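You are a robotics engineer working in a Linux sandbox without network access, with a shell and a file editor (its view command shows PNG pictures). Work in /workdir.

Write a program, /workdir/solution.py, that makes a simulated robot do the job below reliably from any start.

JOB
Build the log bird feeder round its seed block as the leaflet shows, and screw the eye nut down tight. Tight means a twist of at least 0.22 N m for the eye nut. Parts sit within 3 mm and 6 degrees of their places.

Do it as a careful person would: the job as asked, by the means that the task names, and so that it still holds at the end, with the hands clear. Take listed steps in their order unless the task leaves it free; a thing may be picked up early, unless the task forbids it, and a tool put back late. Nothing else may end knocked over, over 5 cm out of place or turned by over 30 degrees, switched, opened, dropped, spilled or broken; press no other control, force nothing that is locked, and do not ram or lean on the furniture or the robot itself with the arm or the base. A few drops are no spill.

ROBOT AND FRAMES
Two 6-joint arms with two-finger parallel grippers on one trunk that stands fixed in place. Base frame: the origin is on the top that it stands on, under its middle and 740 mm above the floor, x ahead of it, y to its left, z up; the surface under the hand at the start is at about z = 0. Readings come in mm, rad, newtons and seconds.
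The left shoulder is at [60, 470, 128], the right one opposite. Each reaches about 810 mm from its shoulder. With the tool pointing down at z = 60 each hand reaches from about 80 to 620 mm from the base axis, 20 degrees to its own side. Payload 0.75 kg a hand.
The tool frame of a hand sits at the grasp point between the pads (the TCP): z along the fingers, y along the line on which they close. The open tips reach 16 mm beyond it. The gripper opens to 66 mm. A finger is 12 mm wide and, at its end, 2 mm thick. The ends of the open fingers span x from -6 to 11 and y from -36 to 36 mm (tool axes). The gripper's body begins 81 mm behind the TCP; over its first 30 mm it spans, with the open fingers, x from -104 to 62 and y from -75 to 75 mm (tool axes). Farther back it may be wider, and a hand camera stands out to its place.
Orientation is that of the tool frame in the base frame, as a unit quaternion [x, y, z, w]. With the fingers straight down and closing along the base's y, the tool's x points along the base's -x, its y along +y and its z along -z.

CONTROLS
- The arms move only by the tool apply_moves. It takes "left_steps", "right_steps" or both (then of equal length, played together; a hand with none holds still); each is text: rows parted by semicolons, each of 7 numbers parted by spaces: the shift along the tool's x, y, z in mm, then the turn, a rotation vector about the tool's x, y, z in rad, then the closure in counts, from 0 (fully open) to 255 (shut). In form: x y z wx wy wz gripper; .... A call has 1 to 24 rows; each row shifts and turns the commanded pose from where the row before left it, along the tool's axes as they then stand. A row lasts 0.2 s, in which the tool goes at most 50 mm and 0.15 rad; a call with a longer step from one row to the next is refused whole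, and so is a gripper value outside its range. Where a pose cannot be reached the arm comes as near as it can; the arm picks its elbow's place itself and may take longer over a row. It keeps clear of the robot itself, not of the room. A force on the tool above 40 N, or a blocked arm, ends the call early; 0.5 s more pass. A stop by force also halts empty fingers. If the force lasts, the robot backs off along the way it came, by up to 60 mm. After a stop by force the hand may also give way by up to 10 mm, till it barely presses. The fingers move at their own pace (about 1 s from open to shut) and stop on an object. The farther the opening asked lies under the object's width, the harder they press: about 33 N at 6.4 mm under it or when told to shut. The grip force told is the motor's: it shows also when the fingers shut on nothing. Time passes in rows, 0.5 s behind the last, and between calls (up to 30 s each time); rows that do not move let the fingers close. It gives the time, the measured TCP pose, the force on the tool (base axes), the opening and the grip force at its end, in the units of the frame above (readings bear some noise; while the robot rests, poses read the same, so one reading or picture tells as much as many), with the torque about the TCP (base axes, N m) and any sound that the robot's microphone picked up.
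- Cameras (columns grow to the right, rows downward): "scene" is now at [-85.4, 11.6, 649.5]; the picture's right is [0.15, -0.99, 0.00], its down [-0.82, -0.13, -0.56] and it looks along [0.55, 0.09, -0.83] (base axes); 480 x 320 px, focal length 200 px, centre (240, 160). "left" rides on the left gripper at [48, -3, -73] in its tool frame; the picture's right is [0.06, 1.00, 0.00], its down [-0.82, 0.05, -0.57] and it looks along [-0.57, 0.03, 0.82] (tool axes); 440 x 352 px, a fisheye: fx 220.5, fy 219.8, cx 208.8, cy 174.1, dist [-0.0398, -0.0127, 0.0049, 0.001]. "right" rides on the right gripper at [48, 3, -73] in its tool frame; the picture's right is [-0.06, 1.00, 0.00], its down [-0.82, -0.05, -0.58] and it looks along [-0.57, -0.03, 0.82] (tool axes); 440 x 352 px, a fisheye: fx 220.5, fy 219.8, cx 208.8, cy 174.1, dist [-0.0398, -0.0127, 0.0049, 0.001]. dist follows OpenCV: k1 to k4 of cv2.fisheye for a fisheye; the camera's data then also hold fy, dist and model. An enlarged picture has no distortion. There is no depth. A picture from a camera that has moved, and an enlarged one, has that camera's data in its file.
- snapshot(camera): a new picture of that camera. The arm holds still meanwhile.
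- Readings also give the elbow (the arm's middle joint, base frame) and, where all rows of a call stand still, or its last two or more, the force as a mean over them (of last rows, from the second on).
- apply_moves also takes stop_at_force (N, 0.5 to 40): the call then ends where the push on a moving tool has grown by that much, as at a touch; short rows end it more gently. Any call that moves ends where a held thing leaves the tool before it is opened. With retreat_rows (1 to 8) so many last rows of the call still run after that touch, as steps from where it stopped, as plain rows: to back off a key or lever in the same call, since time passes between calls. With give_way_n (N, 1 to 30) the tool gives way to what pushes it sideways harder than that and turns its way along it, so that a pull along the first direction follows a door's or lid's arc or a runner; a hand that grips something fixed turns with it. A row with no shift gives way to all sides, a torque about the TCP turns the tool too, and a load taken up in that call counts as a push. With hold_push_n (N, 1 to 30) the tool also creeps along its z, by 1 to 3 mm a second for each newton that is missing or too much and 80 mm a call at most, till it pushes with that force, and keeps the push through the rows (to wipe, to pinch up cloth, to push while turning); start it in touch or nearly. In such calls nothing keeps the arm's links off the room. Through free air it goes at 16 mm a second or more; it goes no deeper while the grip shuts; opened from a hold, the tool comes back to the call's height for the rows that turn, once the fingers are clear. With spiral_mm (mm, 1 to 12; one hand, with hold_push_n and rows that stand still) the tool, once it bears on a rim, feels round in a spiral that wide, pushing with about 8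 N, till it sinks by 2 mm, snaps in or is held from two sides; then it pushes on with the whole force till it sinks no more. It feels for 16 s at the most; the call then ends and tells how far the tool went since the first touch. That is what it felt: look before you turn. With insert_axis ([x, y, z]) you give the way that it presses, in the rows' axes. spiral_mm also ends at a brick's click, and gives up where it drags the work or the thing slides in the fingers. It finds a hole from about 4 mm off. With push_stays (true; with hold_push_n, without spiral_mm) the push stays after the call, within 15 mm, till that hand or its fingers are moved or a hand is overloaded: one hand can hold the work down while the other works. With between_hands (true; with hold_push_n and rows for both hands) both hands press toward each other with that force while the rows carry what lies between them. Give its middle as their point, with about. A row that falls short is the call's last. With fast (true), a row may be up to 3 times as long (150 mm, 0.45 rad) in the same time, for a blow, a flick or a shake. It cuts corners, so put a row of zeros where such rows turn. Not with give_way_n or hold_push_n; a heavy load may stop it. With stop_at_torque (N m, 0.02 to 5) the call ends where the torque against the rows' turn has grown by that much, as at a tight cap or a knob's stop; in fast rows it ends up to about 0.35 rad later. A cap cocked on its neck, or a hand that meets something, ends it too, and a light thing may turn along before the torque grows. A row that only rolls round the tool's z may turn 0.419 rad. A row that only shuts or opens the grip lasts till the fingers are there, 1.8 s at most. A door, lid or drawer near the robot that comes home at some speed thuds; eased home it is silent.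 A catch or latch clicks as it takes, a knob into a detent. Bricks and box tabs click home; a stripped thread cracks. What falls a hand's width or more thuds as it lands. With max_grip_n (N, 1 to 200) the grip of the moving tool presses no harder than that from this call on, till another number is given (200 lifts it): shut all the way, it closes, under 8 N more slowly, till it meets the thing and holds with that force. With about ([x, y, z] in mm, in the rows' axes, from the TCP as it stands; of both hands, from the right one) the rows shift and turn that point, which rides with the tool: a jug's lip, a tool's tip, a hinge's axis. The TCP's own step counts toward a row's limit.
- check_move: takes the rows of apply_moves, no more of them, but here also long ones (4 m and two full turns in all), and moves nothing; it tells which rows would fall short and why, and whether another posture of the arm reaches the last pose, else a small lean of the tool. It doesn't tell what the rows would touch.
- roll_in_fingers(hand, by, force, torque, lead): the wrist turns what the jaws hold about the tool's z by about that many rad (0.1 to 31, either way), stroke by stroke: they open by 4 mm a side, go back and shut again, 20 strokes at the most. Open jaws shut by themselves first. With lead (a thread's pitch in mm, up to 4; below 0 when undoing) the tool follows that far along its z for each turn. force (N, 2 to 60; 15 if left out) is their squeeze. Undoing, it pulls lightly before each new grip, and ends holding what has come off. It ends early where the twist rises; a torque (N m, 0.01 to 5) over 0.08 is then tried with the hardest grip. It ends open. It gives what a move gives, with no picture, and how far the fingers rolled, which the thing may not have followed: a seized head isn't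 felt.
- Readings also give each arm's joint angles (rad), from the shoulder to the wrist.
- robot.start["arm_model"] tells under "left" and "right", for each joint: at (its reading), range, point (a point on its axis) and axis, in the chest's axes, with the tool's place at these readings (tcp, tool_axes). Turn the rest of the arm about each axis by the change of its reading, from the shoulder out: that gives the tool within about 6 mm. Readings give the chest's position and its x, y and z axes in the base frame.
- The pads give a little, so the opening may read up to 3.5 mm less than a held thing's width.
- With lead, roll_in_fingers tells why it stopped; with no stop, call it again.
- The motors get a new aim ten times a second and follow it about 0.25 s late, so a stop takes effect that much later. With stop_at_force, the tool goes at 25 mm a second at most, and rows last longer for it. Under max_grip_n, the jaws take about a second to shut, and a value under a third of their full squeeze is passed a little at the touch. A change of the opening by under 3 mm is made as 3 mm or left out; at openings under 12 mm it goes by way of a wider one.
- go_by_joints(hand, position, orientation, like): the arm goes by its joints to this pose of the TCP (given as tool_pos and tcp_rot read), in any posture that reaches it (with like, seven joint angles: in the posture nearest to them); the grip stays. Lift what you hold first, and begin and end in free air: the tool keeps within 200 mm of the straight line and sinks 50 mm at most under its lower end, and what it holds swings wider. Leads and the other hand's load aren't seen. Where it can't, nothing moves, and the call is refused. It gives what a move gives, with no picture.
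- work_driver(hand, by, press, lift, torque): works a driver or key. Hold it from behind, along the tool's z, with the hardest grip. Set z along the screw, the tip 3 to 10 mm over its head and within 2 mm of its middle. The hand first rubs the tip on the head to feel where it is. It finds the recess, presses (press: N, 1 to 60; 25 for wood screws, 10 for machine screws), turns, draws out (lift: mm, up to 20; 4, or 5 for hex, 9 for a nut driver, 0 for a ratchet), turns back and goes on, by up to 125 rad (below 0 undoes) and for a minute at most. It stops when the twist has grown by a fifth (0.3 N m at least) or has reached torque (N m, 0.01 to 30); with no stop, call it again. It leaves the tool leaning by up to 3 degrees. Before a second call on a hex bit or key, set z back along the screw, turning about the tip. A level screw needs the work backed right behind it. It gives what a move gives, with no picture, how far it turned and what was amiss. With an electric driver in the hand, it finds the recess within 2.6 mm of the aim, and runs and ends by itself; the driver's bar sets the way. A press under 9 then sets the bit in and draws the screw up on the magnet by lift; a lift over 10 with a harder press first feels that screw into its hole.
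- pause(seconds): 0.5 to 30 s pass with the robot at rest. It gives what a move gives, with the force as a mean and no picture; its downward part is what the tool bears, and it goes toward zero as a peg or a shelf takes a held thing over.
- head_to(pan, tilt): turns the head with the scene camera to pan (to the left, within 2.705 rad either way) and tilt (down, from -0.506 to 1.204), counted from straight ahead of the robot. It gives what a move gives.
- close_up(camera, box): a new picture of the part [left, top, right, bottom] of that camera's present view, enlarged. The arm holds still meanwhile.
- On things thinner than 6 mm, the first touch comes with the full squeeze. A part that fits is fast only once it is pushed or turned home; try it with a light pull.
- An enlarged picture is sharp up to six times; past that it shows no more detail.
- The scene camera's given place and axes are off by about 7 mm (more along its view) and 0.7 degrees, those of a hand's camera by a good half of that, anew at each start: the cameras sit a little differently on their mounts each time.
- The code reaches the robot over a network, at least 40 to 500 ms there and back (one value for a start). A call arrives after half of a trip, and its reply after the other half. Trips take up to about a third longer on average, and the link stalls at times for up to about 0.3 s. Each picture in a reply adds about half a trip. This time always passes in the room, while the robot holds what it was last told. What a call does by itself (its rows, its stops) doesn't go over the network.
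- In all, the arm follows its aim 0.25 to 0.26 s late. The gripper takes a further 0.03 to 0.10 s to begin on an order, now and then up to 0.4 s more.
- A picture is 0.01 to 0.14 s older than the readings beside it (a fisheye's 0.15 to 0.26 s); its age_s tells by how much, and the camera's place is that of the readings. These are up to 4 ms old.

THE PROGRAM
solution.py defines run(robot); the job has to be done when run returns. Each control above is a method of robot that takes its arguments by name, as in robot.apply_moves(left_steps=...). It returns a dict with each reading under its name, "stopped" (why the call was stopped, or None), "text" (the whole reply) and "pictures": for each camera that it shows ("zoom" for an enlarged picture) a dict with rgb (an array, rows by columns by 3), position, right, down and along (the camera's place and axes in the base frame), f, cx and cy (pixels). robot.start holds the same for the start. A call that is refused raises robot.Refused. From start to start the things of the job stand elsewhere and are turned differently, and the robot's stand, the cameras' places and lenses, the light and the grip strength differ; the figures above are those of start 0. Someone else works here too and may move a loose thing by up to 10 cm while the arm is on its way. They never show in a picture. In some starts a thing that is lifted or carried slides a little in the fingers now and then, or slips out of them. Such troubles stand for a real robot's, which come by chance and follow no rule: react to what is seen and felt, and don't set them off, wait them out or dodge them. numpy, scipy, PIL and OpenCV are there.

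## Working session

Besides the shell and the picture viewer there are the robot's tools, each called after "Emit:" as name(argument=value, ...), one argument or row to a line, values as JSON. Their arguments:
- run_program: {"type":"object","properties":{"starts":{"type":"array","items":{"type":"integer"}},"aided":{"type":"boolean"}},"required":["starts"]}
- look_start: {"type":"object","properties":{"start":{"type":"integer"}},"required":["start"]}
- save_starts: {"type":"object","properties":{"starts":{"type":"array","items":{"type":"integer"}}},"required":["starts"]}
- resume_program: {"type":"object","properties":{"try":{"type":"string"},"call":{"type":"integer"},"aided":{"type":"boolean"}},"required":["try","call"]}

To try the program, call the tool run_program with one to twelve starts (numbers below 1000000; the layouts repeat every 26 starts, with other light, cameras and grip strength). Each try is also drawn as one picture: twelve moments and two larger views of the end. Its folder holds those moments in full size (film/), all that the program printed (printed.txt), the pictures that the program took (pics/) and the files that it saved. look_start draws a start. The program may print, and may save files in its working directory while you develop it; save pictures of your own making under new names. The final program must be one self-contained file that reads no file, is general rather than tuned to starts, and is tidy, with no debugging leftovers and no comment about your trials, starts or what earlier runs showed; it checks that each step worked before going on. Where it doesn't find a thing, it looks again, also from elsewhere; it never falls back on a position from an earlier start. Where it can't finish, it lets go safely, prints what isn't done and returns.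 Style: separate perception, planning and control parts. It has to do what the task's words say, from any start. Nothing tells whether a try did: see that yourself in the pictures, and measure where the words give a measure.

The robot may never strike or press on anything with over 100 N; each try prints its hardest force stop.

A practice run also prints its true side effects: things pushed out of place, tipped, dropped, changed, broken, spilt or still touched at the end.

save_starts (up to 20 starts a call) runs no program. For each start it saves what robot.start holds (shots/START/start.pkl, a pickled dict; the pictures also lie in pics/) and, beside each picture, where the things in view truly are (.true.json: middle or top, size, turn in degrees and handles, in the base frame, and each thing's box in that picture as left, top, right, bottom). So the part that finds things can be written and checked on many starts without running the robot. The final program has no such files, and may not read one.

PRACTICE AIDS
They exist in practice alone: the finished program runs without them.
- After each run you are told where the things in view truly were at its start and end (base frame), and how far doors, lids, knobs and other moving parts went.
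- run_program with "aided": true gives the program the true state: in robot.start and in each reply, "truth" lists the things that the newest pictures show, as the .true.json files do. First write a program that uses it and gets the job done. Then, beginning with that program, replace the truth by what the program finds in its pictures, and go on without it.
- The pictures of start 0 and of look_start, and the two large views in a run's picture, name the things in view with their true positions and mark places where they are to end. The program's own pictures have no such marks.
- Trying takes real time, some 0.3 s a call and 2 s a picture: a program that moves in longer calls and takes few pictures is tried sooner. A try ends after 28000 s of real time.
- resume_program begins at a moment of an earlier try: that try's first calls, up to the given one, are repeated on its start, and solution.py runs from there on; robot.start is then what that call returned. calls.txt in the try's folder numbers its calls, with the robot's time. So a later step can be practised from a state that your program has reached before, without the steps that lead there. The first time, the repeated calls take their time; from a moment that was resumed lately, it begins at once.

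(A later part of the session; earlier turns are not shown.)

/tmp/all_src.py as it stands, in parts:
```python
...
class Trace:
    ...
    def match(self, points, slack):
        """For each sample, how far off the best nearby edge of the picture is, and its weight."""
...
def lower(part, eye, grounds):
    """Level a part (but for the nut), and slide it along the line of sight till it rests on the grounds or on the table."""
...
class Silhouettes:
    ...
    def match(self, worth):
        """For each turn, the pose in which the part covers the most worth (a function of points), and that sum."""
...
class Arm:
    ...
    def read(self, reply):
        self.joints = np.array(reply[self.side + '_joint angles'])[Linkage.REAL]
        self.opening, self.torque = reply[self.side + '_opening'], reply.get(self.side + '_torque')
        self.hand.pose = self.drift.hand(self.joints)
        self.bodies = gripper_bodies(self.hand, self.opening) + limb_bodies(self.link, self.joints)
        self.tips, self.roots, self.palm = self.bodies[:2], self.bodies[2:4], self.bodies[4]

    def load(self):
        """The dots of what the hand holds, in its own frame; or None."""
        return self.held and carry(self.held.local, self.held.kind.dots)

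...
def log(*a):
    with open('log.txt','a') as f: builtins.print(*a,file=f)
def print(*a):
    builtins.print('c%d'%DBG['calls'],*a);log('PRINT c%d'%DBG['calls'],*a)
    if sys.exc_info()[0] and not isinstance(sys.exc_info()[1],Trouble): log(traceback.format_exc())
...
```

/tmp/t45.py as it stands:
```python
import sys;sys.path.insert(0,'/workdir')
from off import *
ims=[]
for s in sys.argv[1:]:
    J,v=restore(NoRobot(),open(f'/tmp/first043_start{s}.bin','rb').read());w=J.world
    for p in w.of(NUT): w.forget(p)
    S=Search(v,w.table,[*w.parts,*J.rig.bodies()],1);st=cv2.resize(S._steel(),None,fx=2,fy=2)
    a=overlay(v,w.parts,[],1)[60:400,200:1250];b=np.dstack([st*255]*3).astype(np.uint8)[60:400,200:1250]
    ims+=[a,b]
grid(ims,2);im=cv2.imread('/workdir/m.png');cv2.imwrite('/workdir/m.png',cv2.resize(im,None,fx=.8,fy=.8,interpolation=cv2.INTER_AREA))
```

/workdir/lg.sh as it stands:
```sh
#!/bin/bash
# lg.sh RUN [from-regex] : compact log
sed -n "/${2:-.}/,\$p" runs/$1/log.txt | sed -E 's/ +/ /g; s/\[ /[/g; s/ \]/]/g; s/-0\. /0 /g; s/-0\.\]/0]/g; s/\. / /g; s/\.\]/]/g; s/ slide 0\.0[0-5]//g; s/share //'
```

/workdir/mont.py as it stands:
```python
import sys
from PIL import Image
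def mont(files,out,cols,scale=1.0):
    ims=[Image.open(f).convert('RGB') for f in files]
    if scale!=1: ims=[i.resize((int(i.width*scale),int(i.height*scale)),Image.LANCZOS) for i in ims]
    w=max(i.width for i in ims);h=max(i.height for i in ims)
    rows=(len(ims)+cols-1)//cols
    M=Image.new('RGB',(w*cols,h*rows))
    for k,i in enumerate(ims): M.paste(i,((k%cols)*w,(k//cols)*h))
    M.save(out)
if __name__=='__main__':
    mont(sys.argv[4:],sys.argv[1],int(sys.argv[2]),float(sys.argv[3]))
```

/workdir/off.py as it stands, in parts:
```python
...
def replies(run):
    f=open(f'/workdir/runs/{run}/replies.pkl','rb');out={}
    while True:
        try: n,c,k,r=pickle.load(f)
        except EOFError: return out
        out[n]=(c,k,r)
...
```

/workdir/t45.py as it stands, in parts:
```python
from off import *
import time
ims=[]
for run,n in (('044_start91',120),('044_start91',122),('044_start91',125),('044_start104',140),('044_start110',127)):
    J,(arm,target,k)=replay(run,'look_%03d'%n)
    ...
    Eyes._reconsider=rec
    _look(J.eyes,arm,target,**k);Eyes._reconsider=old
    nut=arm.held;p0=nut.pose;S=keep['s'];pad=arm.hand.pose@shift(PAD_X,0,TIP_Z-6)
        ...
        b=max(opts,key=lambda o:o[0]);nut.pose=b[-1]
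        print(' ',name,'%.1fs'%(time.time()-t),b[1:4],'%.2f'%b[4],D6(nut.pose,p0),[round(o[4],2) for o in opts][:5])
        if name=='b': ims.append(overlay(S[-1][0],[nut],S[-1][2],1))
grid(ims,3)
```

View /workdir/m.png

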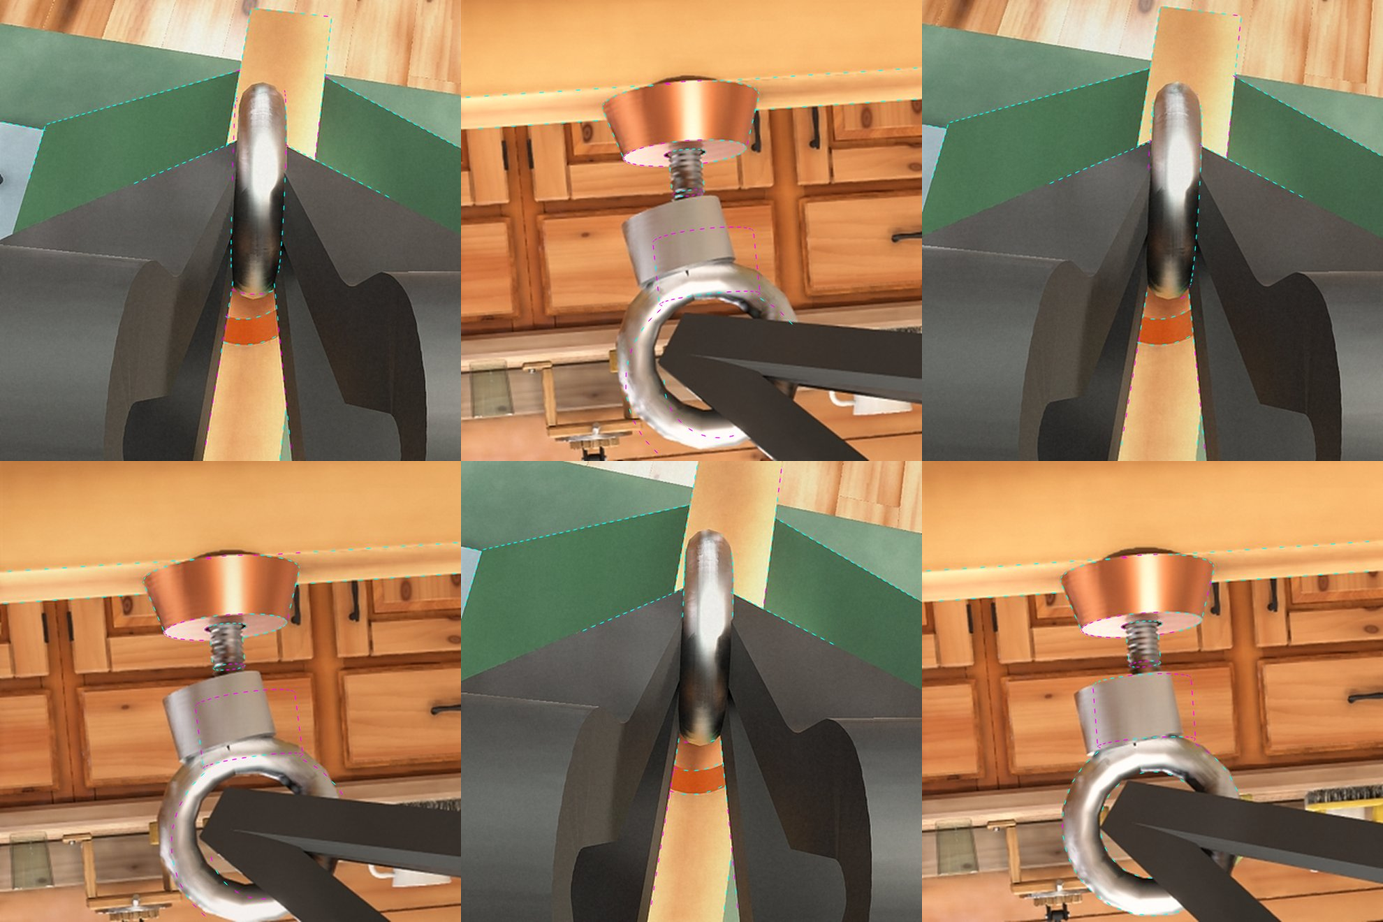

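```bash
cd /workdir && sed -i 's/    _look(J.eyes/    off._look(J.eyes/; s/^import time/import time,off/' t45.py && QUIET=1 python3 t45.py
```

```text
044_start91 120
  a 0.6s (12, 0, 0) 0.43 [  4.3   0.3  -0.1   0.9 -10.1   0. ] [np.float64(0.39), np.float64(0.39), np.float64(0.35), np.float64(0.43), np.float64(0.36)]
  b 1.0s (12, 0, 0) 0.43 [ 4.2  0.5  0.1  1.2 -9.3  0.2] [np.float64(0.27), np.float64(0.31), np.float64(0.32), np.float64(0.43), np.float64(0.4)]
  c 0.8s (12, 0, 0) 0.44 [ 4.2  0.5  0.   1.3 -9.5  0.2] [np.float64(0.38), np.float64(0.41), np.float64(0.36), np.float64(0.44), np.float64(0.34)]
  d 1.8s (14, 0, 0) 0.43 [  4.4   0.2  -0.1   0.7 -10.7   0. ] [np.float64(0.39), np.float64(0.38), np.float64(0.38), np.float64(0.35), np.float64(0.41)]
044_start91 122
  a 0.7s (12, 0, 0) 0.46 [  4.6   0.6  -0.    1.9 -11.1  -1.2] [np.float64(0.38), np.float64(0.3), np.float64(0.37), np.float64(0.46), np.float64(0.38)]
  b 0.9s (24, 0, 0) 0.49 [  5.2   1.1  -1.4   3.2 -14.9  -1.5] [np.float64(0.4), np.float64(0.36), np.float64(0.37), np.float64(0.51), np.float64(0.49)]
  c 0.9s (12, 0, 0) 0.48 [  4.6   0.8  -0.3   2.3 -10.6  -1.3] [np.float64(0.39), np.float64(0.37), np.float64(0.39), np.float64(0.48), np.float64(0.43)]
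  d 2.0s (14, -3, 0) 0.45 [  5.3   0.7  -2.3   2.9 -16.4  -1.4] [np.float64(0.38), np.float64(0.39), np.float64(0.43), np.float64(0.4), np.float64(0.36)]
044_start91 125
  a 0.8s (12, 0, 0) 0.51 [  4.8   0.9   0.2   2.3 -12.1  -0.4] [np.float64(0.47), np.float64(0.41), np.float64(0.43), np.float64(0.51), np.float64(0.39)]
  b 0.9s (24, 0, 0) 0.81 [ 5.2  0.6 -2.5  1.  -6.7  1. ] [np.float64(0.81), np.float64(0.43), np.float64(0.43), np.float64(0.81), np.float64(0.81)]
  c 0.9s (12, 0, 0) 0.81 [ 5.1  0.6 -2.5  0.9 -6.5  1. ] [np.float64(0.46), np.float64(0.42), np.float64(0.43), np.float64(0.81), np.float64(0.45)]
  d 2.0s (0, 0, 3) 0.82 [ 5.1  0.6 -2.5  0.9 -6.4  1.1] [np.float64(0.47), np.float64(0.37), np.float64(0.41), np.float64(0.82), np.float64(0.41)]
044_start104 140
  a 0.9s (12, 0, 0) 0.60 [-0.  -0.3  0.  -1.   0.1  0.2] [np.float64(0.58), np.float64(0.4), np.float64(0.59), np.float64(0.6), np.float64(0.41)]
  b 1.2s (12, 0, 0) 0.59 [-0.  -0.3  0.  -0.9  0.1  0.2] [np.float64(0.58), np.float64(0.46), np.float64(0.59), np.float64(0.59), np.float64(0.46)]
  c 1.1s (12, 0, 0) 0.60 [-0.  -0.3  0.  -0.9  0.1  0.1] [np.float64(0.6), np.float64(0.54), np.float64(0.59), np.float64(0.6), np.float64(0.42)]
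  d 2.3s (14, 0, 3) 0.60 [-0.  -0.3  0.  -0.9  0.1  0.1] [np.float64(0.58), np.float64(0.58), np.float64(0.58), np.float64(0.59), np.float64(0.6)]
044_start110 127
  a 0.7s (0, 0, 0) 0.77 [-0.  0. -0.  0.  0. -0.] [np.float64(0.77), np.float64(0.6), np.float64(0.61), np.float64(0.63), np.float64(0.6)]
  b 1.0s (0, 0, 0) 0.78 [-0.  0. -0.  0.  0. -0.] [np.float64(0.78), np.float64(0.6), np.float64(0.77), np.float64(0.62), np.float64(0.6)]
  c 0.9s (0, 0, 0) 0.77 [-0.  0. -0.  0.  0. -0.] [np.float64(0.77), np.float64(0.6), np.float64(0.63), np.float64(0.63), np.float64(0.6)]
  d 2.1s (0, 0, 0) 0.77 [-0.  0. -0.  0.  0. -0.] [np.float64(0.77), np.float64(0.43), np.float64(0.41), np.float64(0.33), np.float64(0.38)]
```

```bash
cd /workdir && python3 - <<'E'
s=open('t45.py').read()
a=s.index("(('a'");b=s.index("):\n        t=time")
s=s[:a]+"(('a',(4,2,1.2),(0,-12,12),[(x,z) for x in (0,-3,3,-6,6) for z in (0,-3,3,-6,6)]),('b',(8,4,2,1.2),(0,-12,12),[(x,z) for x in (0,-4,4) for z in (0,-4,4)]),('c',(12,6,3,1.2),(0,),[(x,z) for x in (0,-4,4) for z in (0,-4,4)]),('d',(16,12,6,3,1.2),(0,-12,12),[(0,0)]),)"+s[b:]
s=s.replace("[round(o[4],2) for o in opts][:5]","sum(o[4]>b[4]-0.05 for o in opts),len(opts)").replace("('044_start104',140),('044_start110',127)","('044_start91',119),('044_start91',121)").replace("name=='b'","name=='a'")
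open('t45.py','w').write(s)
E
QUIET=1 python3 t45.py
```

```text
  File "/workdir/t45.py", line 14
    for name,slacks,angles,shifts in (('a',(4,2,1.2),(0,-12,12),[(x,z) for x in (0,-3,3,-6,6) for z in (0,-3,3,-6,6)]),('b',(8,4,2,1.2),(0,-12,12),[(x,z) for x in (0,-4,4) for z in (0,-4,4)]),('c',(12,6,3,1.2),(0,),[(x,z) for x in (0,-4,4) for z in (0,-4,4)]),('d',(16,12,6,3,1.2),(0,-12,12),[(0,0)]),)):
                                                                                                                                                                                                                                                                                                              ^
SyntaxError: unmatched ')'
```

View /workdir/m.png

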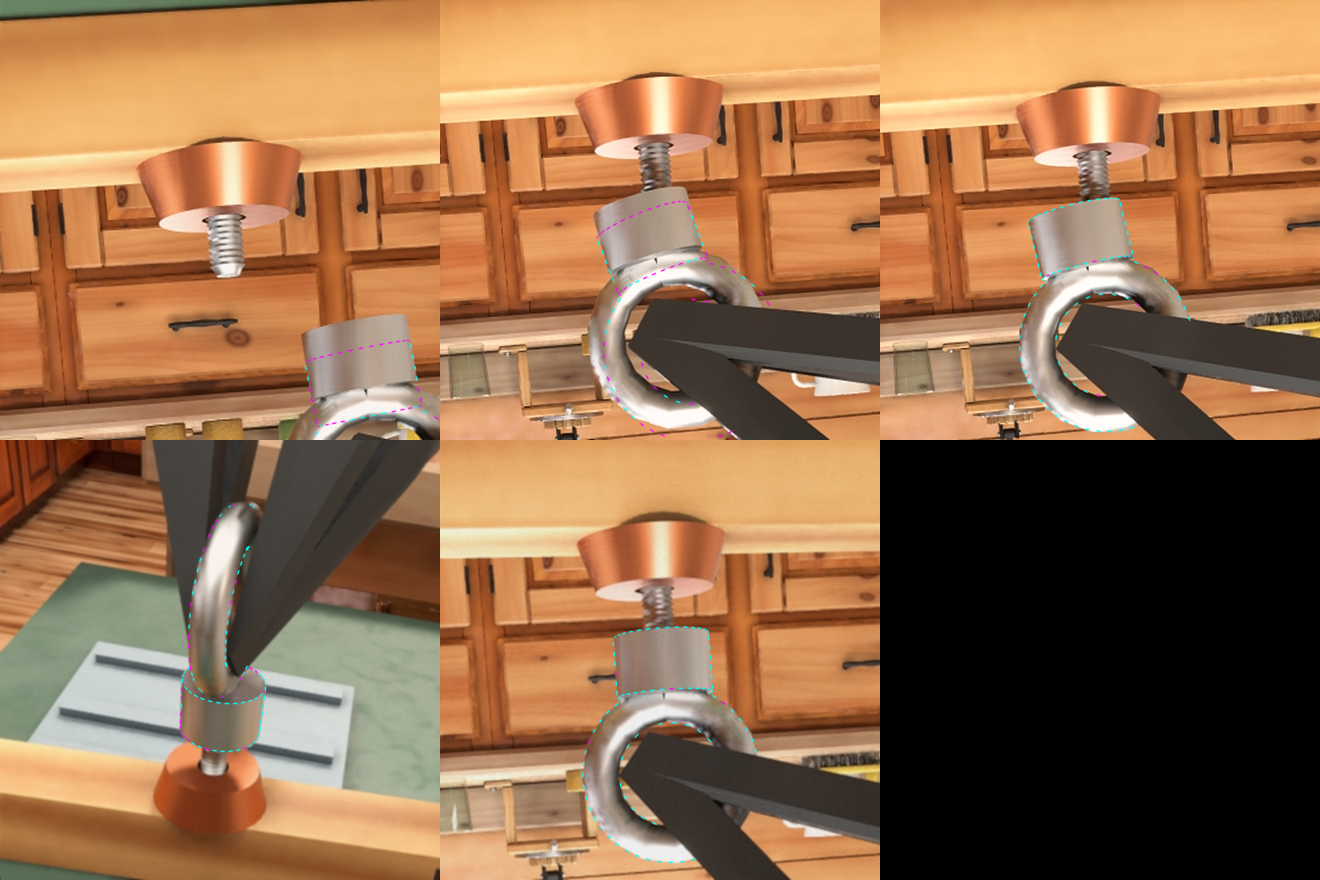

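```bash
cd /workdir && sed -i 's/\[(0,0)\]),)):/[(0,0)])):/' t45.py && QUIET=1 python3 t45.py
```

```text
044_start91 120
  a 9.4s (12, -3, 3) 0.65 [ 4.3  1.1 -4.5  1.5 -7.7  1. ] 1 75
  b 4.9s (12, -4, 0) 0.66 [ 4.4  0.9 -4.5  1.2 -7.7  1.6] 1 27
  c 1.5s (0, 0, 4) 0.67 [ 4.4  0.8 -4.5  1.1 -7.5  1.5] 1 9
  d 0.7s (12, 0, 0) 0.73 [ 4.5  0.5 -4.2  3.4 -7.5  0.2] 1 3
044_start91 122
  a 9.9s (12, -3, 6) 0.78 [ 5.4  0.8 -4.8  2.  -9.5  0.2] 3 75
  b 5.0s (12, 0, 4) 0.81 [ 5.4  0.9 -4.8  1.9 -9.5 -1.1] 2 27
  c 1.7s (0, 0, 4) 0.78 [ 5.4  0.9 -4.8  1.9 -9.3 -0. ] 2 9
  d 0.7s (12, 0, 0) 0.48 [  5.    1.   -1.8   2.7 -12.9  -1.3] 2 3
044_start91 125
  a 10.1s (0, 0, 3) 0.82 [ 5.1  0.6 -2.5  0.9 -6.4  1.1] 2 75
  b 5.0s (0, 0, 4) 0.82 [ 5.1  0.6 -2.5  0.9 -6.4  1.1] 3 27
  c 1.7s (0, 0, 4) 0.81 [ 5.1  0.6 -2.5  0.9 -6.4  1.1] 3 9
  d 0.7s (12, 0, 0) 0.81 [ 5.1  0.6 -2.5  0.9 -6.5  1. ] 2 3
044_start91 119
  a 5.4s (0, 0, 6) 0.81 [ 3.9  0.6 -3.1  0.4 -2.1  0.2] 3 75
  b 2.6s (0, 0, 4) 0.79 [ 3.5  0.6 -3.   0.3 -1.2  0.2] 4 27
  c 0.9s (0, 0, 4) 0.78 [ 3.5  0.6 -2.9  0.4 -1.5  0.1] 1 9
  d 0.4s (12, 0, 0) 0.73 [  4.8   0.7  -0.2   1.7 -10.9  -0. ] 1 3
044_start91 121
  a 9.4s (12, -3, 3) 0.66 [  5.4   0.9  -4.6   1.4 -10.4   1.4] 1 75
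  b 4.6s (12, -4, 4) 0.61 [  5.3   1.3  -4.6   1.5 -10.5  -0.9] 2 27
  c 1.6s (0, -4, 4) 0.62 [  5.2   1.3  -4.6   1.5 -10.3  -1. ] 2 9
  d 0.7s (12, 0, 0) 0.72 [  5.4   0.8  -4.3   3.9 -10.    0.4] 1 3
```

```bash
cd /workdir && ./lg.sh 044_start107 'L127 ' | cut -c1-220 | head -32; python3 - <<'E'
import pickle
f=open('/workdir/runs/044_start107/replies.pkl','rb')
R=[]
while 1:
    try:R.append(pickle.load(f))
    except EOFError:break
for n,c,k,r in R:
    if 654<=n<=668:
        print(n,c,len(k.get('left_steps','').split(';')),r.get('left_tool_pos'),r.get('left_opening'),r.get('left_contact_force'),r.get('stopped'),[l for l in r['text'].split('\n') if 'heard' in l.lower()], [ (t['centre'],t.get('tilt')) for t in r.get('truth',[]) if 'nut' in t['name']])
E
```

```text
 L127 c656 l 0.69/7936 0.74/2193 hand [0.1 0.3 -0.5 0.1 0 0] held [0 0 -0.1 -0.1 -0.1 0] fl [-0.4 -0.2 0.1] T none 
 misfit align [[0.3, 0.1, 3.1]]
 misfit entries [[0.0, 0.5, 3.1]]
 dip 8.1 moved [0.5 -1.6 -3.1]
 dip -8.0 moved [-1 1.1 1.4]
 dip 0.0 moved [-0.3 0.6 -2.1]
CP 662 stage 0 try 1 t 1061 real 1522
 L128 c668 l 0.57/3081 0.22/800 hand [-0.6 -0.4 0.6 0.1 0 -0.1] tgt [-0.4 0 1.7 0 0 -7.5] fl [-0.4 0.2 -0.2] T none 
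PRINT c668 Trouble: the eye nut is not where it was
CP 668 stage 0 try 2 t 1075 real 1535
survey c 670
rack[468,-208,0,180,0,0] | loor[436,57,1,88,0,0] | flet[290,-2,0,9,0,0] | tray[476,333,0,0,0,0]
check eye nut
 L129 c680 l 0.56/5186 0.05/751 hand [0.5 -1.1 0.2 0.2 0.1 0] tgt [0.4 -0.8 1.6 0.4 -0.4 157.5] fl [0.3 -0.5 0] T none BEST [0 -0.1 0.3 0.4 -0.5 161.2] 0.07
 judged eye nut False 0.07 [0 0 0 0 0 0] SEAT T none
 L130 c684 l 0.59/4642 0.08/765 hand [0.1 0 0.9 0 -0.1 0] tgt [-0.1 -0.4 0.6 0.1 0 33] fl [-0.2 -0.2 0] T none BEST [0 -0.1 0.4 0.1 0 27] 0.07
 judged eye nut False 0.07 [0 0 0 0 0 0] SEAT T none
 L131 c688 l 0.54/5282 0.06/808 hand [0.9 -0.3 0.7 0 0 0.1] tgt [0.1 0.2 -0.4 0.3 -0.2 86.8] fl [0.1 0.1 0] T none BEST [0 0 -0.2 0.3 -0.2 83.9] 0.07
 judged eye nut False 0.07 [0 0 0 0 0 0] SEAT T none
check collar
 L132 c694 l 0.68/3849 0.83/401 hand [0.1 -0.4 0.4 0.1 0 0] tgt [-0.3 0.3 0.6 -0.1 -0.5 0.1] fl [-0.3 0.1 0] Terr [-1.1 1.2 1] yaw -43 tilt 0/0 
 judged collar True 0.83 [0.2 0.1 0.6 -0.5 0.1 0.1] SEAT Terr [-1 1 0.5] yaw -43 tilt 0/0
survey c 696
rack[468,-208,0,180,0,0] | loor[436,57,1,88,0,0] | flet[290,-2,0,9,0,0] | tray[476,333,0,0,0,0] | nut?[418,-171,31,-3,-8,114]
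explore eye nut [417.7 -190.5 22.2] right [393.2 -209.4 85.5 -140.2 13.4 179.8]
 L133 c705 r 0.70/1704 hand [-0.3 0.8 0.1 -0.1 0.2 0.1] fl [-0.1 0.2 0.1] 
 L134 c708 r 0.67/2910 0.54/969 hand [-0.4 -0.2 -0.6 0 0 0] tgt [1.9 1.6 -4.9 0.6 -133.6 -74.3] fl [0 0 0.1] T none BEST [0.6 0.6 -1.5 0.7 -140.1 -67.6] 0.76
 -> [(array([416.7, -171 , 31.6, 179.3, 5.1, -114.4]), np.True_)]
take eye nut cost 3.1 right [416.7 -171 31.6 179.3 5.1 -114.4] [415.6 -179.3 42.5 -87.5 32.2 -174] w 18.0
 L135 c712 r 0.70/3773 0.73/987 hand [0.4 -0.2 -0.1 -0.1 0.2 -0.1] tgt [0.6 -0.2 0 0.8 0.3 0] fl [1.1 -0.3 0.1] T none 
 grip right 17.1 20.6
watch [374.7 176.6 297.9 -149.1 -3.5 -140.6]
654 close_up 1 None None None None [] []
655 close_up 1 None None None None [] []
656 close_up 1 None None None None [] []
657 apply_moves 6 [420.7, 68.5, 205.1] 17.1 [-7.3, 6.1, 2.6] None [] []
658 apply_moves 21 [432.9, 63.3, 208.1] 17.1 [-13.2, 5.0, 6.3] None [] []
659 apply_moves 6 [431.6, 64.2, 210.1] 17.1 [11.7, -5.9, -4.7] None [] []
660 apply_moves 2 [431.7, 65.0, 208.4] 17.1 [-6.7, 2.2, 0.2] None [] []
661 apply_moves 2 [431.7, 65.0, 208.5] 32.9 [-5.2, 2.6, -0.2] None [] []
662 apply_moves 7 [450.2, 101.8, 210.3] 32.9 [-16.0, 6.0, -1.1] None [] []
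663 apply_moves 1 [450.7, 101.9, 210.5] 32.9 [-11.3, 4.4, -1.4] None [] []
664 apply_moves 2 [451.0, 101.9, 211.2] 18.9 [-16.6, 6.2, -0.7] None [] []
665 apply_moves 24 [374.4, 78.7, 359.4] 18.9 [10.6, -13.4, 10.4] None [] []
666 apply_moves 10 [399.8, 66.7, 266.6] 18.9 [0.3, -1.5, 5.8] None [] []
667 snapshot 1 None None None None [] []
668 close_up 1 None None None None [] []
```

```bash
cd /workdir && python3 mont.py m.png 3 0.7 runs/044_start107/L127_2.jpg runs/044_start107/L127_3.jpg runs/044_start107/L128_1.jpg; grep -h "dip " runs/04[24]_*/log.txt | awk '{gsub(/[\[\]]/," "); print $2,$NF}' | sort -n | awk '{printf "%s:%s  ",$1,$2}'; grep -n "heard" runs/044_start107/log.txt | cut -c1-150
```

```text
-17.1:18.9  -8.0:-0.1  -8.0:-0.4  -8.0:-0.5  -8.0:0.  -8.0:0.1  -8.0:0.1  -8.0:0.2  -8.0:0.2  -8.0:0.3  -8.0:0.5  -8.0:0.9  -8.0:1.4  -8.0:2.8  -8.0:4.9  -7.8:8.5  -7.6:7.8  -5.6:3.3  -5.6:5.6  -5.1:6.4  -4.9:0.  -4.7:5.8  -4.2:3.5  -2.3:2.9  -1.9:-0.2  -0.6:0.4  0.0:-0.  0.0:-0.  0.0:-0.  0.0:-0.  0.0:-0.1  0.0:-0.1  0.0:-0.3  0.0:-0.4  0.0:-0.8  0.0:-2.1  0.0:0.  0.0:0.2  0.0:0.5  6.6:-2.7  7.2:-5.  7.6:-5.1  7.6:-5.2  7.7:-3.1  7.7:-3.5  7.7:0.3  7.8:-4.5  8.1:-3.1  8.1:-3.5  8.1:-4.8  8.3:-3.9  8.4:-2.8  8.4:-3.4  8.4:-5.6  8.5:-0.7  8.9:-5.2  9.1:-4.1  9.3:-6.1  10.3:-19.8  10.4:-7.3  10.7:-4.  10.7:-8.1  10.9:-13.5  11.0:-11.2  11.1:-12.5  11.2:-13.5  11.2:-7.7  11.3:-11.9  11.3:-4.6  11.5:-11.8  11.5:-12.4  11.6:-10.2  11.7:-11.2  11.7:-8.7  11.8:-11.5  11.8:-11.8  11.8:-12.7  11.8:-7.8  11.8:-9.7  11.9:-10.  11.9:-10.9  11.9:-14.3  11.9:-16.3  12.0:-10.6  12.0:-11.9  12.0:-8.3  12.0:-9.8  12.1:-11.3  12.1:-4.4  12.1:-7.5  12.2:-11.3  12.2:-13.2  12.2:-15.7  12.3:-10.6  12.3:-11.8  12.3:-13.9  12.3:-9.4  12.4:-11.6  12.5:-15.1  12.5:-15.7  12.5:-3.6  12.5:-9.9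  12.6:-15.9  12.9:-12.8  12.9:-13.6  13.0:-13.2  13.0:-14.  13.1:-12.3  13.1:-15.7  13.1:-4.8  13.5:-0.6  13.5:-12.9  
```

View /workdir/m.png

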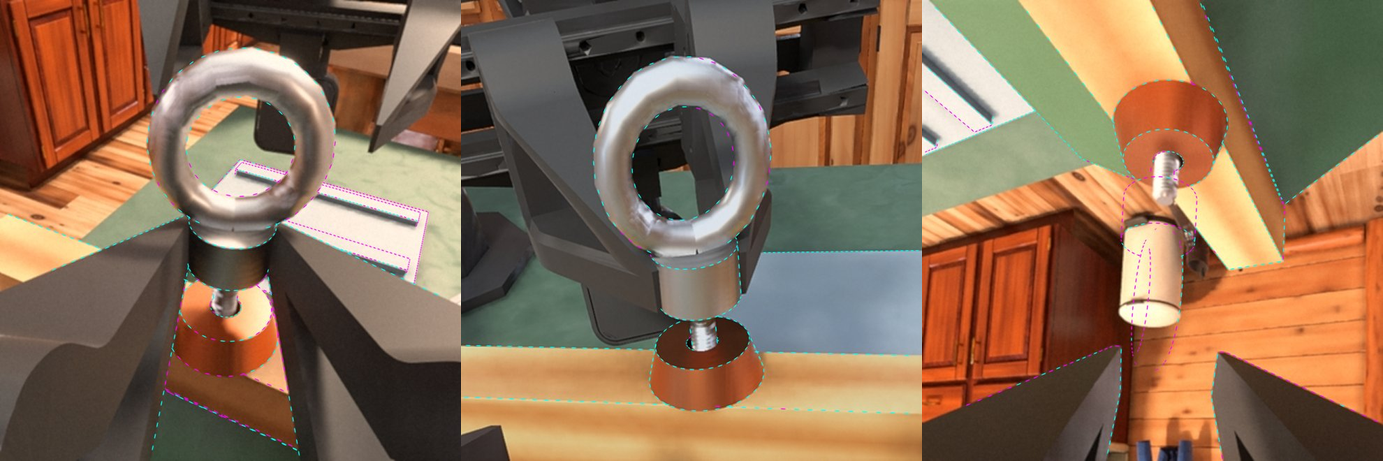

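```bash
cd /workdir && for r in 86 104 87 107 108 110; do echo "== $r"; python3 - $r <<'E'
import re,sys,ast
out=[]
for l in open(f'/workdir/runs/044_start{sys.argv[1]}/log.txt'):
    if l.startswith('stroke'):
        m=re.match(r'stroke (\[.*?\]) z (\S+) floor \[(.*?)\] (.*)',l);T=[t for t in ast.literal_eval(m[4]) if t[0][2]<150]
        tw=ast.literal_eval(m[1])
        out.append((f'{T[0][0][0]:.0f},{T[0][0][1]:.0f},{T[0][1]:.0f}' if T else '?')+(f'({len(tw)}:{max(tw):.2f})'))
    elif l.startswith('  !!') and out: out.append('!!'+l.split('|')[0][4:60])
print(' '.join(out))
E
done
```

```text
== 86
489,38,90(3:-0.14) 493,35,89(1:-0.14) 490,32,90(1:-0.37) 486,27,89(1:-0.29) 487,29,89(2:-0.06) 488,29,89(4:-0.13) 487,31,89(2:-0.07) !! 738 apply_moves stopped in row 6 (right hand): the held !! 742 apply_moves stopped in row 5 (right hand): the forc 472,-7,90(5:0.08) 472,-7,90(4:-0.16) 471,-6,90(4:0.06) 471,-5,90(4:0.04) 471,-4,89(4:0.06) 471,-3,89(4:0.00) 472,-3,89(4:0.03) 472,-2,89(4:0.02) 472,-2,89(4:0.04) 472,-2,88(4:0.05) 472,-2,88(4:0.01) 472,-2,88(4:0.06) 471,0,88(4:0.04) 470,0,87(4:0.03) 470,0,87(4:-0.02) 470,-1,87(4:0.03) 468,0,86(4:0.04) 468,1,86(4:0.02) 467,2,86(4:0.02) 466,1,85(4:0.01) 465,2,85(4:0.03) 466,3,84(4:0.13) 464,4,84(5:0.42)
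== 104
448,32,93(5:-0.08) 449,31,93(3:-0.10) 449,32,92(5:-0.10) 450,33,91(3:-0.05) 450,35,91(5:-0.06) 451,35,90(3:-0.04) 451,35,90(5:0.05) 453,36,89(3:-0.01) 453,37,88(5:0.03) 455,37,88(3:0.03) 455,38,87(5:0.03) 457,37,87(3:-0.01) 458,37,86(5:0.06) 460,37,86(3:0.02) 459,37,86(5:0.01) 461,37,85(3:0.05) 461,36,85(5:0.03) 463,36,84(3:-0.00) 462,36,83(5:0.04) 463,36,82(3:0.04) 463,36,82(5:0.04) 465,36,81(3:0.02) 464,35,81(5:0.03) 465,35,80(3:0.02) 464,35,79(7:0.31) 464,31,71(2:0.41)
== 87
420,-53,91(1:-0.10) 420,-53,91(3:-0.20) 423,-55,91(5:-0.11) 424,-54,90(3:-0.15) 426,-56,90(4:-0.18) 427,-55,90(3:-0.16) 429,-56,89(4:0.04) 431,-55,89(3:0.04) !! 767 apply_moves stopped in row 2 (right hand): the forc !! 769 apply_moves stopped in row 4 (right hand): the forc 430,-53,90(8:0.04) 430,-53,89(4:0.03) 430,-50,89(3:-0.01) 431,-51,89(4:0.05) 431,-50,88(3:0.05) 432,-50,88(4:0.03) 432,-48,87(3:0.05) 432,-48,87(4:0.02) 432,-48,87(3:0.03) 432,-48,87(4:0.04) 433,-46,87(3:0.04) 433,-46,86(4:0.04) 434,-45,86(3:0.01) 435,-46,86(4:0.04) 435,-44,86(3:0.07) 434,-43,85(4:0.12) 435,-44,84(5:0.44)
== 107
428,59,89(3:-0.14) 430,57,88(3:-0.12) 431,58,88(5:-0.09) 432,58,87(2:-0.13) 432,59,87(6:0.04) 433,58,86(3:-0.14) 433,59,86(6:0.03) 433,59,85(2:0.06) 433,60,85(6:0.05) 433,61,85(2:0.03) 433,62,85(6:0.05) 432,63,85(2:0.01) 432,61,85(6:0.06) 433,60,84(2:-0.01) 433,60,84(6:0.00) 434,59,83(2:0.04) 434,60,83(5:0.05) 432,63,82(3:0.03) 431,62,82(5:0.01) 431,62,81(2:0.01) 431,63,81(6:0.03) 430,63,81(3:0.09) 430,63,81(6:0.08) 430,63,80(2:0.08) 431,64,80(7:0.27) 429,68,76(3:0.48)
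== 108
465,54,75(3:-0.07) 466,53,75(3:-0.11) 467,55,74(5:-0.04) 467,55,74(3:-0.06) 467,56,73(5:-0.07) 467,55,73(3:0.07) 467,55,73(5:0.04) 468,55,73(3:0.00) 468,56,72(5:0.05) 472,57,72(3:0.02) 472,56,71(5:0.04) 473,56,71(3:0.02) 471,56,70(5:0.02) 471,57,70(3:0.00) 471,57,70(5:0.00) 472,57,69(3:0.03) 472,59,69(5:0.06) 473,59,68(3:0.05) 472,59,68(5:0.08) 474,60,67(3:-0.01) 472,60,67(5:0.05) 473,61,66(3:0.03) 471,61,65(5:0.05) 474,60,64(3:0.03) 473,59,64(6:0.38)
== 110
455,84,83(3:-0.04) 459,81,82(2:-0.06) 460,82,82(6:-0.05) 461,82,82(2:-0.05) 460,81,82(6:-0.03) 460,81,81(2:-0.06) 460,81,81(6:0.11) 457,83,81(2:0.01) 456,83,81(6:0.05) 458,82,80(2:0.02) 457,81,80(6:-0.01) 457,81,80(2:0.00) 457,83,80(6:0.04) 456,84,80(2:0.00) 455,84,80(6:0.00) 454,84,80(2:-0.01) 453,83,80(6:-0.01) 452,84,80(2:0.02) 452,85,80(6:0.06) 452,85,79(2:0.01) 451,85,79(6:0.05) 450,85,79(2:-0.05) 451,85,79(6:0.04) 450,85,79(2:0.02) 451,86,78(8:0.27) 451,85,77(2:0.45)
```

```bash
cd /workdir && cat > calls.py <<'E'
import pickle,sys,numpy as np
f=open(f'/workdir/runs/{sys.argv[1]}/replies.pkl','rb');a,b=int(sys.argv[2]),int(sys.argv[3])
while 1:
    try:n,c,k,r=pickle.load(f)
    except EOFError:break
    if a<=n<=b:
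        s='left' if 'left_steps' in k or k.get('hand')=='left' else 'right'
        if c in('snapshot','close_up'): print(n,c,k['camera']);continue
        print(n,c[:5],s[0],len(k.get(s+'_steps','').split(';')),r.get(s+'_tool_pos'),r.get(s+'_opening'),'F',np.round(r.get(s+'_contact_force',0)),'q',np.round(np.array(r.get(s+'_joint angles'))[[0,1,3,4,5,6]],2) if len(sys.argv)>4 else '',(r.get('stopped') or '')[:70],[l for l in r['text'].split('\n') if 'heard' in l.lower()] or '')
E
./lg.sh 044_start86 'CP 7[01]' | cut -c1-200 | head -34; python3 calls.py 044_start86 722 745 q;  python3 calls.py 044_start87 757 772 q
```

```text
CP 710 stage 0 try 7 t 1120 real 1661
 L126 c715 r 0.84/3819 0.77/777 hand [0.2 0.2 0.9 0 -0.1 0] tgt [-0.3 2.6 0.5 -0.1 0.2 1.8] fl [-0.4 2.1 0.1] T none 
 L127 c718 r 0.82/3518 0.82/780 hand [0.3 0.3 0.1 0 0 -0.1] tgt [0 0.3 0 0 0.1 -0.1] fl [0.1 0.1 0] T none 
 grip right 5.8 32.9
stroke [-0.17, -0.07] z 203.6 floor [492.1 30.6 88.2] [([487.0, 31.0, 103.0], 89.0)]
CP 727 stage 0 try 8 t 1149 real 1707
 L128 c731 r 0.79/3232 0.81/800 hand [0.1 0.7 0.2 -0.1 0 0] tgt [-3.7 -3.1 0.2 0.1 0.2 0.7] fl [-3.5 -3.1 -0.6] T none 
 grip right 5.8 33.2
 !! 738 apply_moves stopped in row 6 (right hand): the held thing left the tool; the commanded pose is now the measured one | 
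PRINT c740 Trouble: a part has slipped from the right hand
CP 740 stage 0 try 9 t 1170 real 1756
 !! 742 apply_moves stopped in row 5 (right hand): the force on the tool passed its limit at 40 N (the readings are from after the stop); the commanded pose is now the measured one | stops so far: 1, 
PRINT c742 Trouble: the right arm was stopped: stopped in row 5 (right hand): the force on the tool passed its limit at 40 N (the readings are from after the stop); the commanded pose is now the measu
CP 742 stage 0 try 10 t 1173 real 1770
survey c 744
rack[513,-260,0,0,0,0] | loor[475,-4,0,90,0,-1] | flet[329,63,0,2,0,0] | tray[517,302,0,-2,0,0]
check eye nut
 L129 c754 r 0.64/4707 0.30/761 hand [0.4 0.5 0.5 -0.1 0.1 -0.1] tgt [2 -0.4 -2.2 -0.1 0 25.3] fl [2.3 0.3 0.6] T none BEST [-0.2 -0.4 -2.3 -0.2 0 22.3] 0.63
 judged eye nut True 0.63 [0 0 0 0 0 0] SEAT T none
 L130 c759 r 0.65/2713 0.67/799 hand [0.2 0.7 0.2 -0.1 0.1 0.1] tgt [-0.2 -0.4 0.7 0.1 0.1 -0.4] fl [-0.4 -0.1 0] T none 
 grip right 6.1 32.7
stroke [-0.05, 0.08, -0.21, -0.1, -0.12] z 201.9 floor [477.4 -3.7 90.8] [([472.0, -7.0, 103.0], 90.0)]
CP 773 stage 0 try 11 t 1231 real 1889
 L131 c778 l 0.69/2462 0.61/819 hand [0.1 0 0.4 -0.2 -0.1 -0.1] tgt [-1.8 -2.1 0.5 0.2 0.1 -2.2] fl [-2 -0.2 -0.6] T none 
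 L132 c781 l 0.75/2425 0.78/793 hand [-0.1 -0.1 -0.7 0.1 0.1 0] tgt [-0.1 -0.6 0 -0.1 0 -0.8] fl [-0.1 -0.4 0.1] T none 
 grip left 5.8 33.1
stroke [-0.18, -0.36, -0.18, -0.16] z 202.2 floor [475.4 -4.3 90.2] [([472.0, -7.0, 103.0], 90.0)]
CP 793 stage 0 try 12 t 1265 real 1951
 L133 c798 r 0.71/2501 0.64/794 hand [-0.3 -0.6 0.2 -0.1 0.1 0] tgt [1.2 1.6 -0.3 0.1 0.1 2.6] fl [1.3 1.8 0] T none 
 L134 c801 r 0.72/2660 0.67/805 hand [0.1 0.3 0.3 0 0 0] tgt [0 -0.3 -0.2 0.1 0.1 -0.4] fl [0.3 0 0] T none 
 grip right 5.8 32.8
stroke [0.06, -0.03, -0.05, -0.12] z 201.4 floor [476.9 -2.4 90.2] [([471.0, -6.0, 103.0], 90.0)]
CP 812 stage 0 try 13 t 1298 real 2014
 L135 c817 l 0.67/2474 0.62/814 hand [0.2 -0.1 -0.5 0 0 -0.1] tgt [-0.1 -1.5 0.9 0.1 0 -0.7] fl [0 0 -0.8] T none 
722 apply r 2 [489.7, 25.3, 230.2] 5.8 F [ 8.  3. 14.] q [0.66 0.66 0.88 0.86 0.99 2.  ]  
723 apply r 6 [487.3, 23.6, 229.7] 5.8 F [17. 14.  8.] q [0.73 0.52 1.13 0.74 0.68 2.18]  
724 apply r 8 [485.0, 24.0, 229.6] 5.8 F [15. 14.  6.] q [0.81 0.46 1.23 0.37 0.47 2.68]  
725 apply r 2 [482.0, 21.3, 230.3] 5.8 F [-9. -9. -9.] q [0.81 0.46 1.21 0.32 0.53 2.73]  
726 apply r 2 [482.4, 22.3, 234.8] 21.8 F [ 2.  2. -1.] q [0.81 0.46 1.2  0.33 0.54 2.73]  
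727 apply r 7 [463.1, -6.9, 262.1] 21.8 F [12. 14.  2.] q [0.8  0.32 1.33 0.36 0.54 2.69]  
728 apply r 2 [462.8, -7.4, 261.7] 18.8 F [10. 10.  0.] q [0.79 0.32 1.33 0.36 0.55 2.69]  
729 apply r 5 [465.5, -7.2, 250.1] 18.8 F [14. 14.  2.] q [0.79 0.31 1.43 0.51 0.39 2.52]  
730 snapshot right
731 close_up right
732 apply r 6 [474.1, 8.4, 235.8] 18.8 F [-12. -10.  -1.] q [0.79 0.38 1.37 0.55 0.39 2.5 ]  
733 apply r 2 [474.9, 9.1, 237.9] 18.8 F [-11. -11.  -3.] q [0.79 0.38 1.36 0.54 0.39 2.49]  
734 apply r 4 [481.9, 18.6, 230.4] 18.8 F [-11. -11.  -4.] q [0.8  0.42 1.31 0.52 0.39 2.52]  
735 apply r 3 [482.1, 18.6, 230.4] 5.8 F [-12. -11.  -1.] q [0.8  0.42 1.31 0.52 0.39 2.52]  
736 apply r 2 [483.9, 20.1, 229.8] 5.8 F [ 0. -2. 11.] q [0.8  0.43 1.33 0.59 0.35 2.45]  
737 apply r 24 [475.8, 22.9, 236.7] 26.1 F [6. 8. 6.] q [0.86 0.4  1.37 0.12 0.26 1.54]  
738 apply r 24 [473.8, 21.0, 224.1] 0.0 F [-0. -2. -1.] q [0.86 0.4  1.38 0.08 0.27 1.09] stopped in row 6 (right hand): the held thing left the tool; the comma 
739 apply r 2 [471.3, 25.0, 233.3] 21.2 F [4. 6. 5.] q [0.87 0.4  1.38 0.08 0.26 1.09]  
740 apply r 7 [449.0, -1.6, 234.6] 22.6 F [16. 17. -4.] q [0.87 0.28 1.52 0.08 0.26 1.11]  
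741 go_by r 1 [448.5, -1.6, 234.3] 22.6 F [ 6.  9. -2.] q [0.87 0.28 1.53 0.08 0.25 1.1 ]  
742 apply r 23 [452.3, -27.3, 235.3] 22.0 F [-7. -6. -4.] q [0.84 0.26 1.49 0.05 0.45 1.05] stopped in row 5 (right hand): the force on the tool passed its limit  
743 go_by r 1 [452.2, -27.1, 235.5] 22.3 F [ 3.  4. -6.] q [0.84 0.26 1.49 0.04 0.45 1.06]  
744 apply r 21 [296.0, -481.0, 296.3] 22.0 F [8. 0. 6.] q [-0.06 -0.43  1.76  0.01  1.73 -0.07]  
745 close_up scene
757 close_up right
758 apply r 6 [428.3, -65.9, 240.9] 18.9 F [-8. -7. -3.] q [ 0.67  0.2   1.51  0.68  0.79 -1.  ]  
759 apply r 4 [430.5, -54.5, 233.0] 18.9 F [-10.  -8.  -2.] q [ 0.68  0.24  1.48  0.69  0.78 -1.  ]  
760 apply r 3 [430.4, -53.7, 232.8] 5.9 F [-9. -9. -1.] q [ 0.68  0.24  1.48  0.69  0.78 -1.  ]  
761 apply r 2 [431.4, -51.8, 232.1] 5.9 F [ 1. -2. 15.] q [ 0.68  0.23  1.51  0.74  0.73 -1.05]  
762 apply r 9 [430.6, -51.2, 234.7] 5.9 F [12. 11.  8.] q [ 0.81  0.16  1.62  0.24  0.44 -0.33]  
763 apply r 11 [431.1, -49.1, 236.0] 5.8 F [-3. -7.  8.] q [ 0.95  0.18  1.58 -0.56  0.55  0.7 ]  
764 apply r 7 [431.5, -48.6, 236.5] 5.8 F [ -5. -10.   9.] q [ 1.06  0.3   1.42 -0.85  0.9   1.21]  
765 apply r 7 [432.5, -49.3, 236.4] 5.8 F [ -5. -10.  10.] q [ 1.12  0.48  1.12 -0.91  1.3   1.43]  
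766 apply r 8 [431.9, -51.8, 235.8] 5.8 F [ -5. -12.   7.] q [ 1.13  0.77  0.61 -0.92  1.73  1.52]  
767 apply r 2 [428.3, -50.7, 236.2] 5.8 F [1. 5. 2.] q [ 1.13  0.83  0.48 -0.9   1.81  1.44] stopped in row 2 (right hand): the force on the tool passed its limit  
768 apply r 2 [429.3, -51.2, 240.3] 21.8 F [-4. -8. -3.] q [ 1.12  0.82  0.48 -0.9   1.8   1.43]  
769 apply r 9 [427.7, -56.6, 267.1] 21.8 F [2. 4. 4.] q [ 1.12  0.83  0.38 -0.92  1.85  1.4 ] stopped in row 4 (right hand): the force on the tool passed its limit  
770 go_by r 1 [427.1, -56.5, 268.4] 21.8 F [ -7. -15.  -4.] q [ 1.12  0.82  0.38 -0.92  1.84  1.4 ]  
771 apply r 21 [286.6, -482.3, 292.9] 21.8 F [9. 0. 7.] q [-0.04 -0.44  1.78 -0.02  1.76 -0.05]  
772 close_up scene
```

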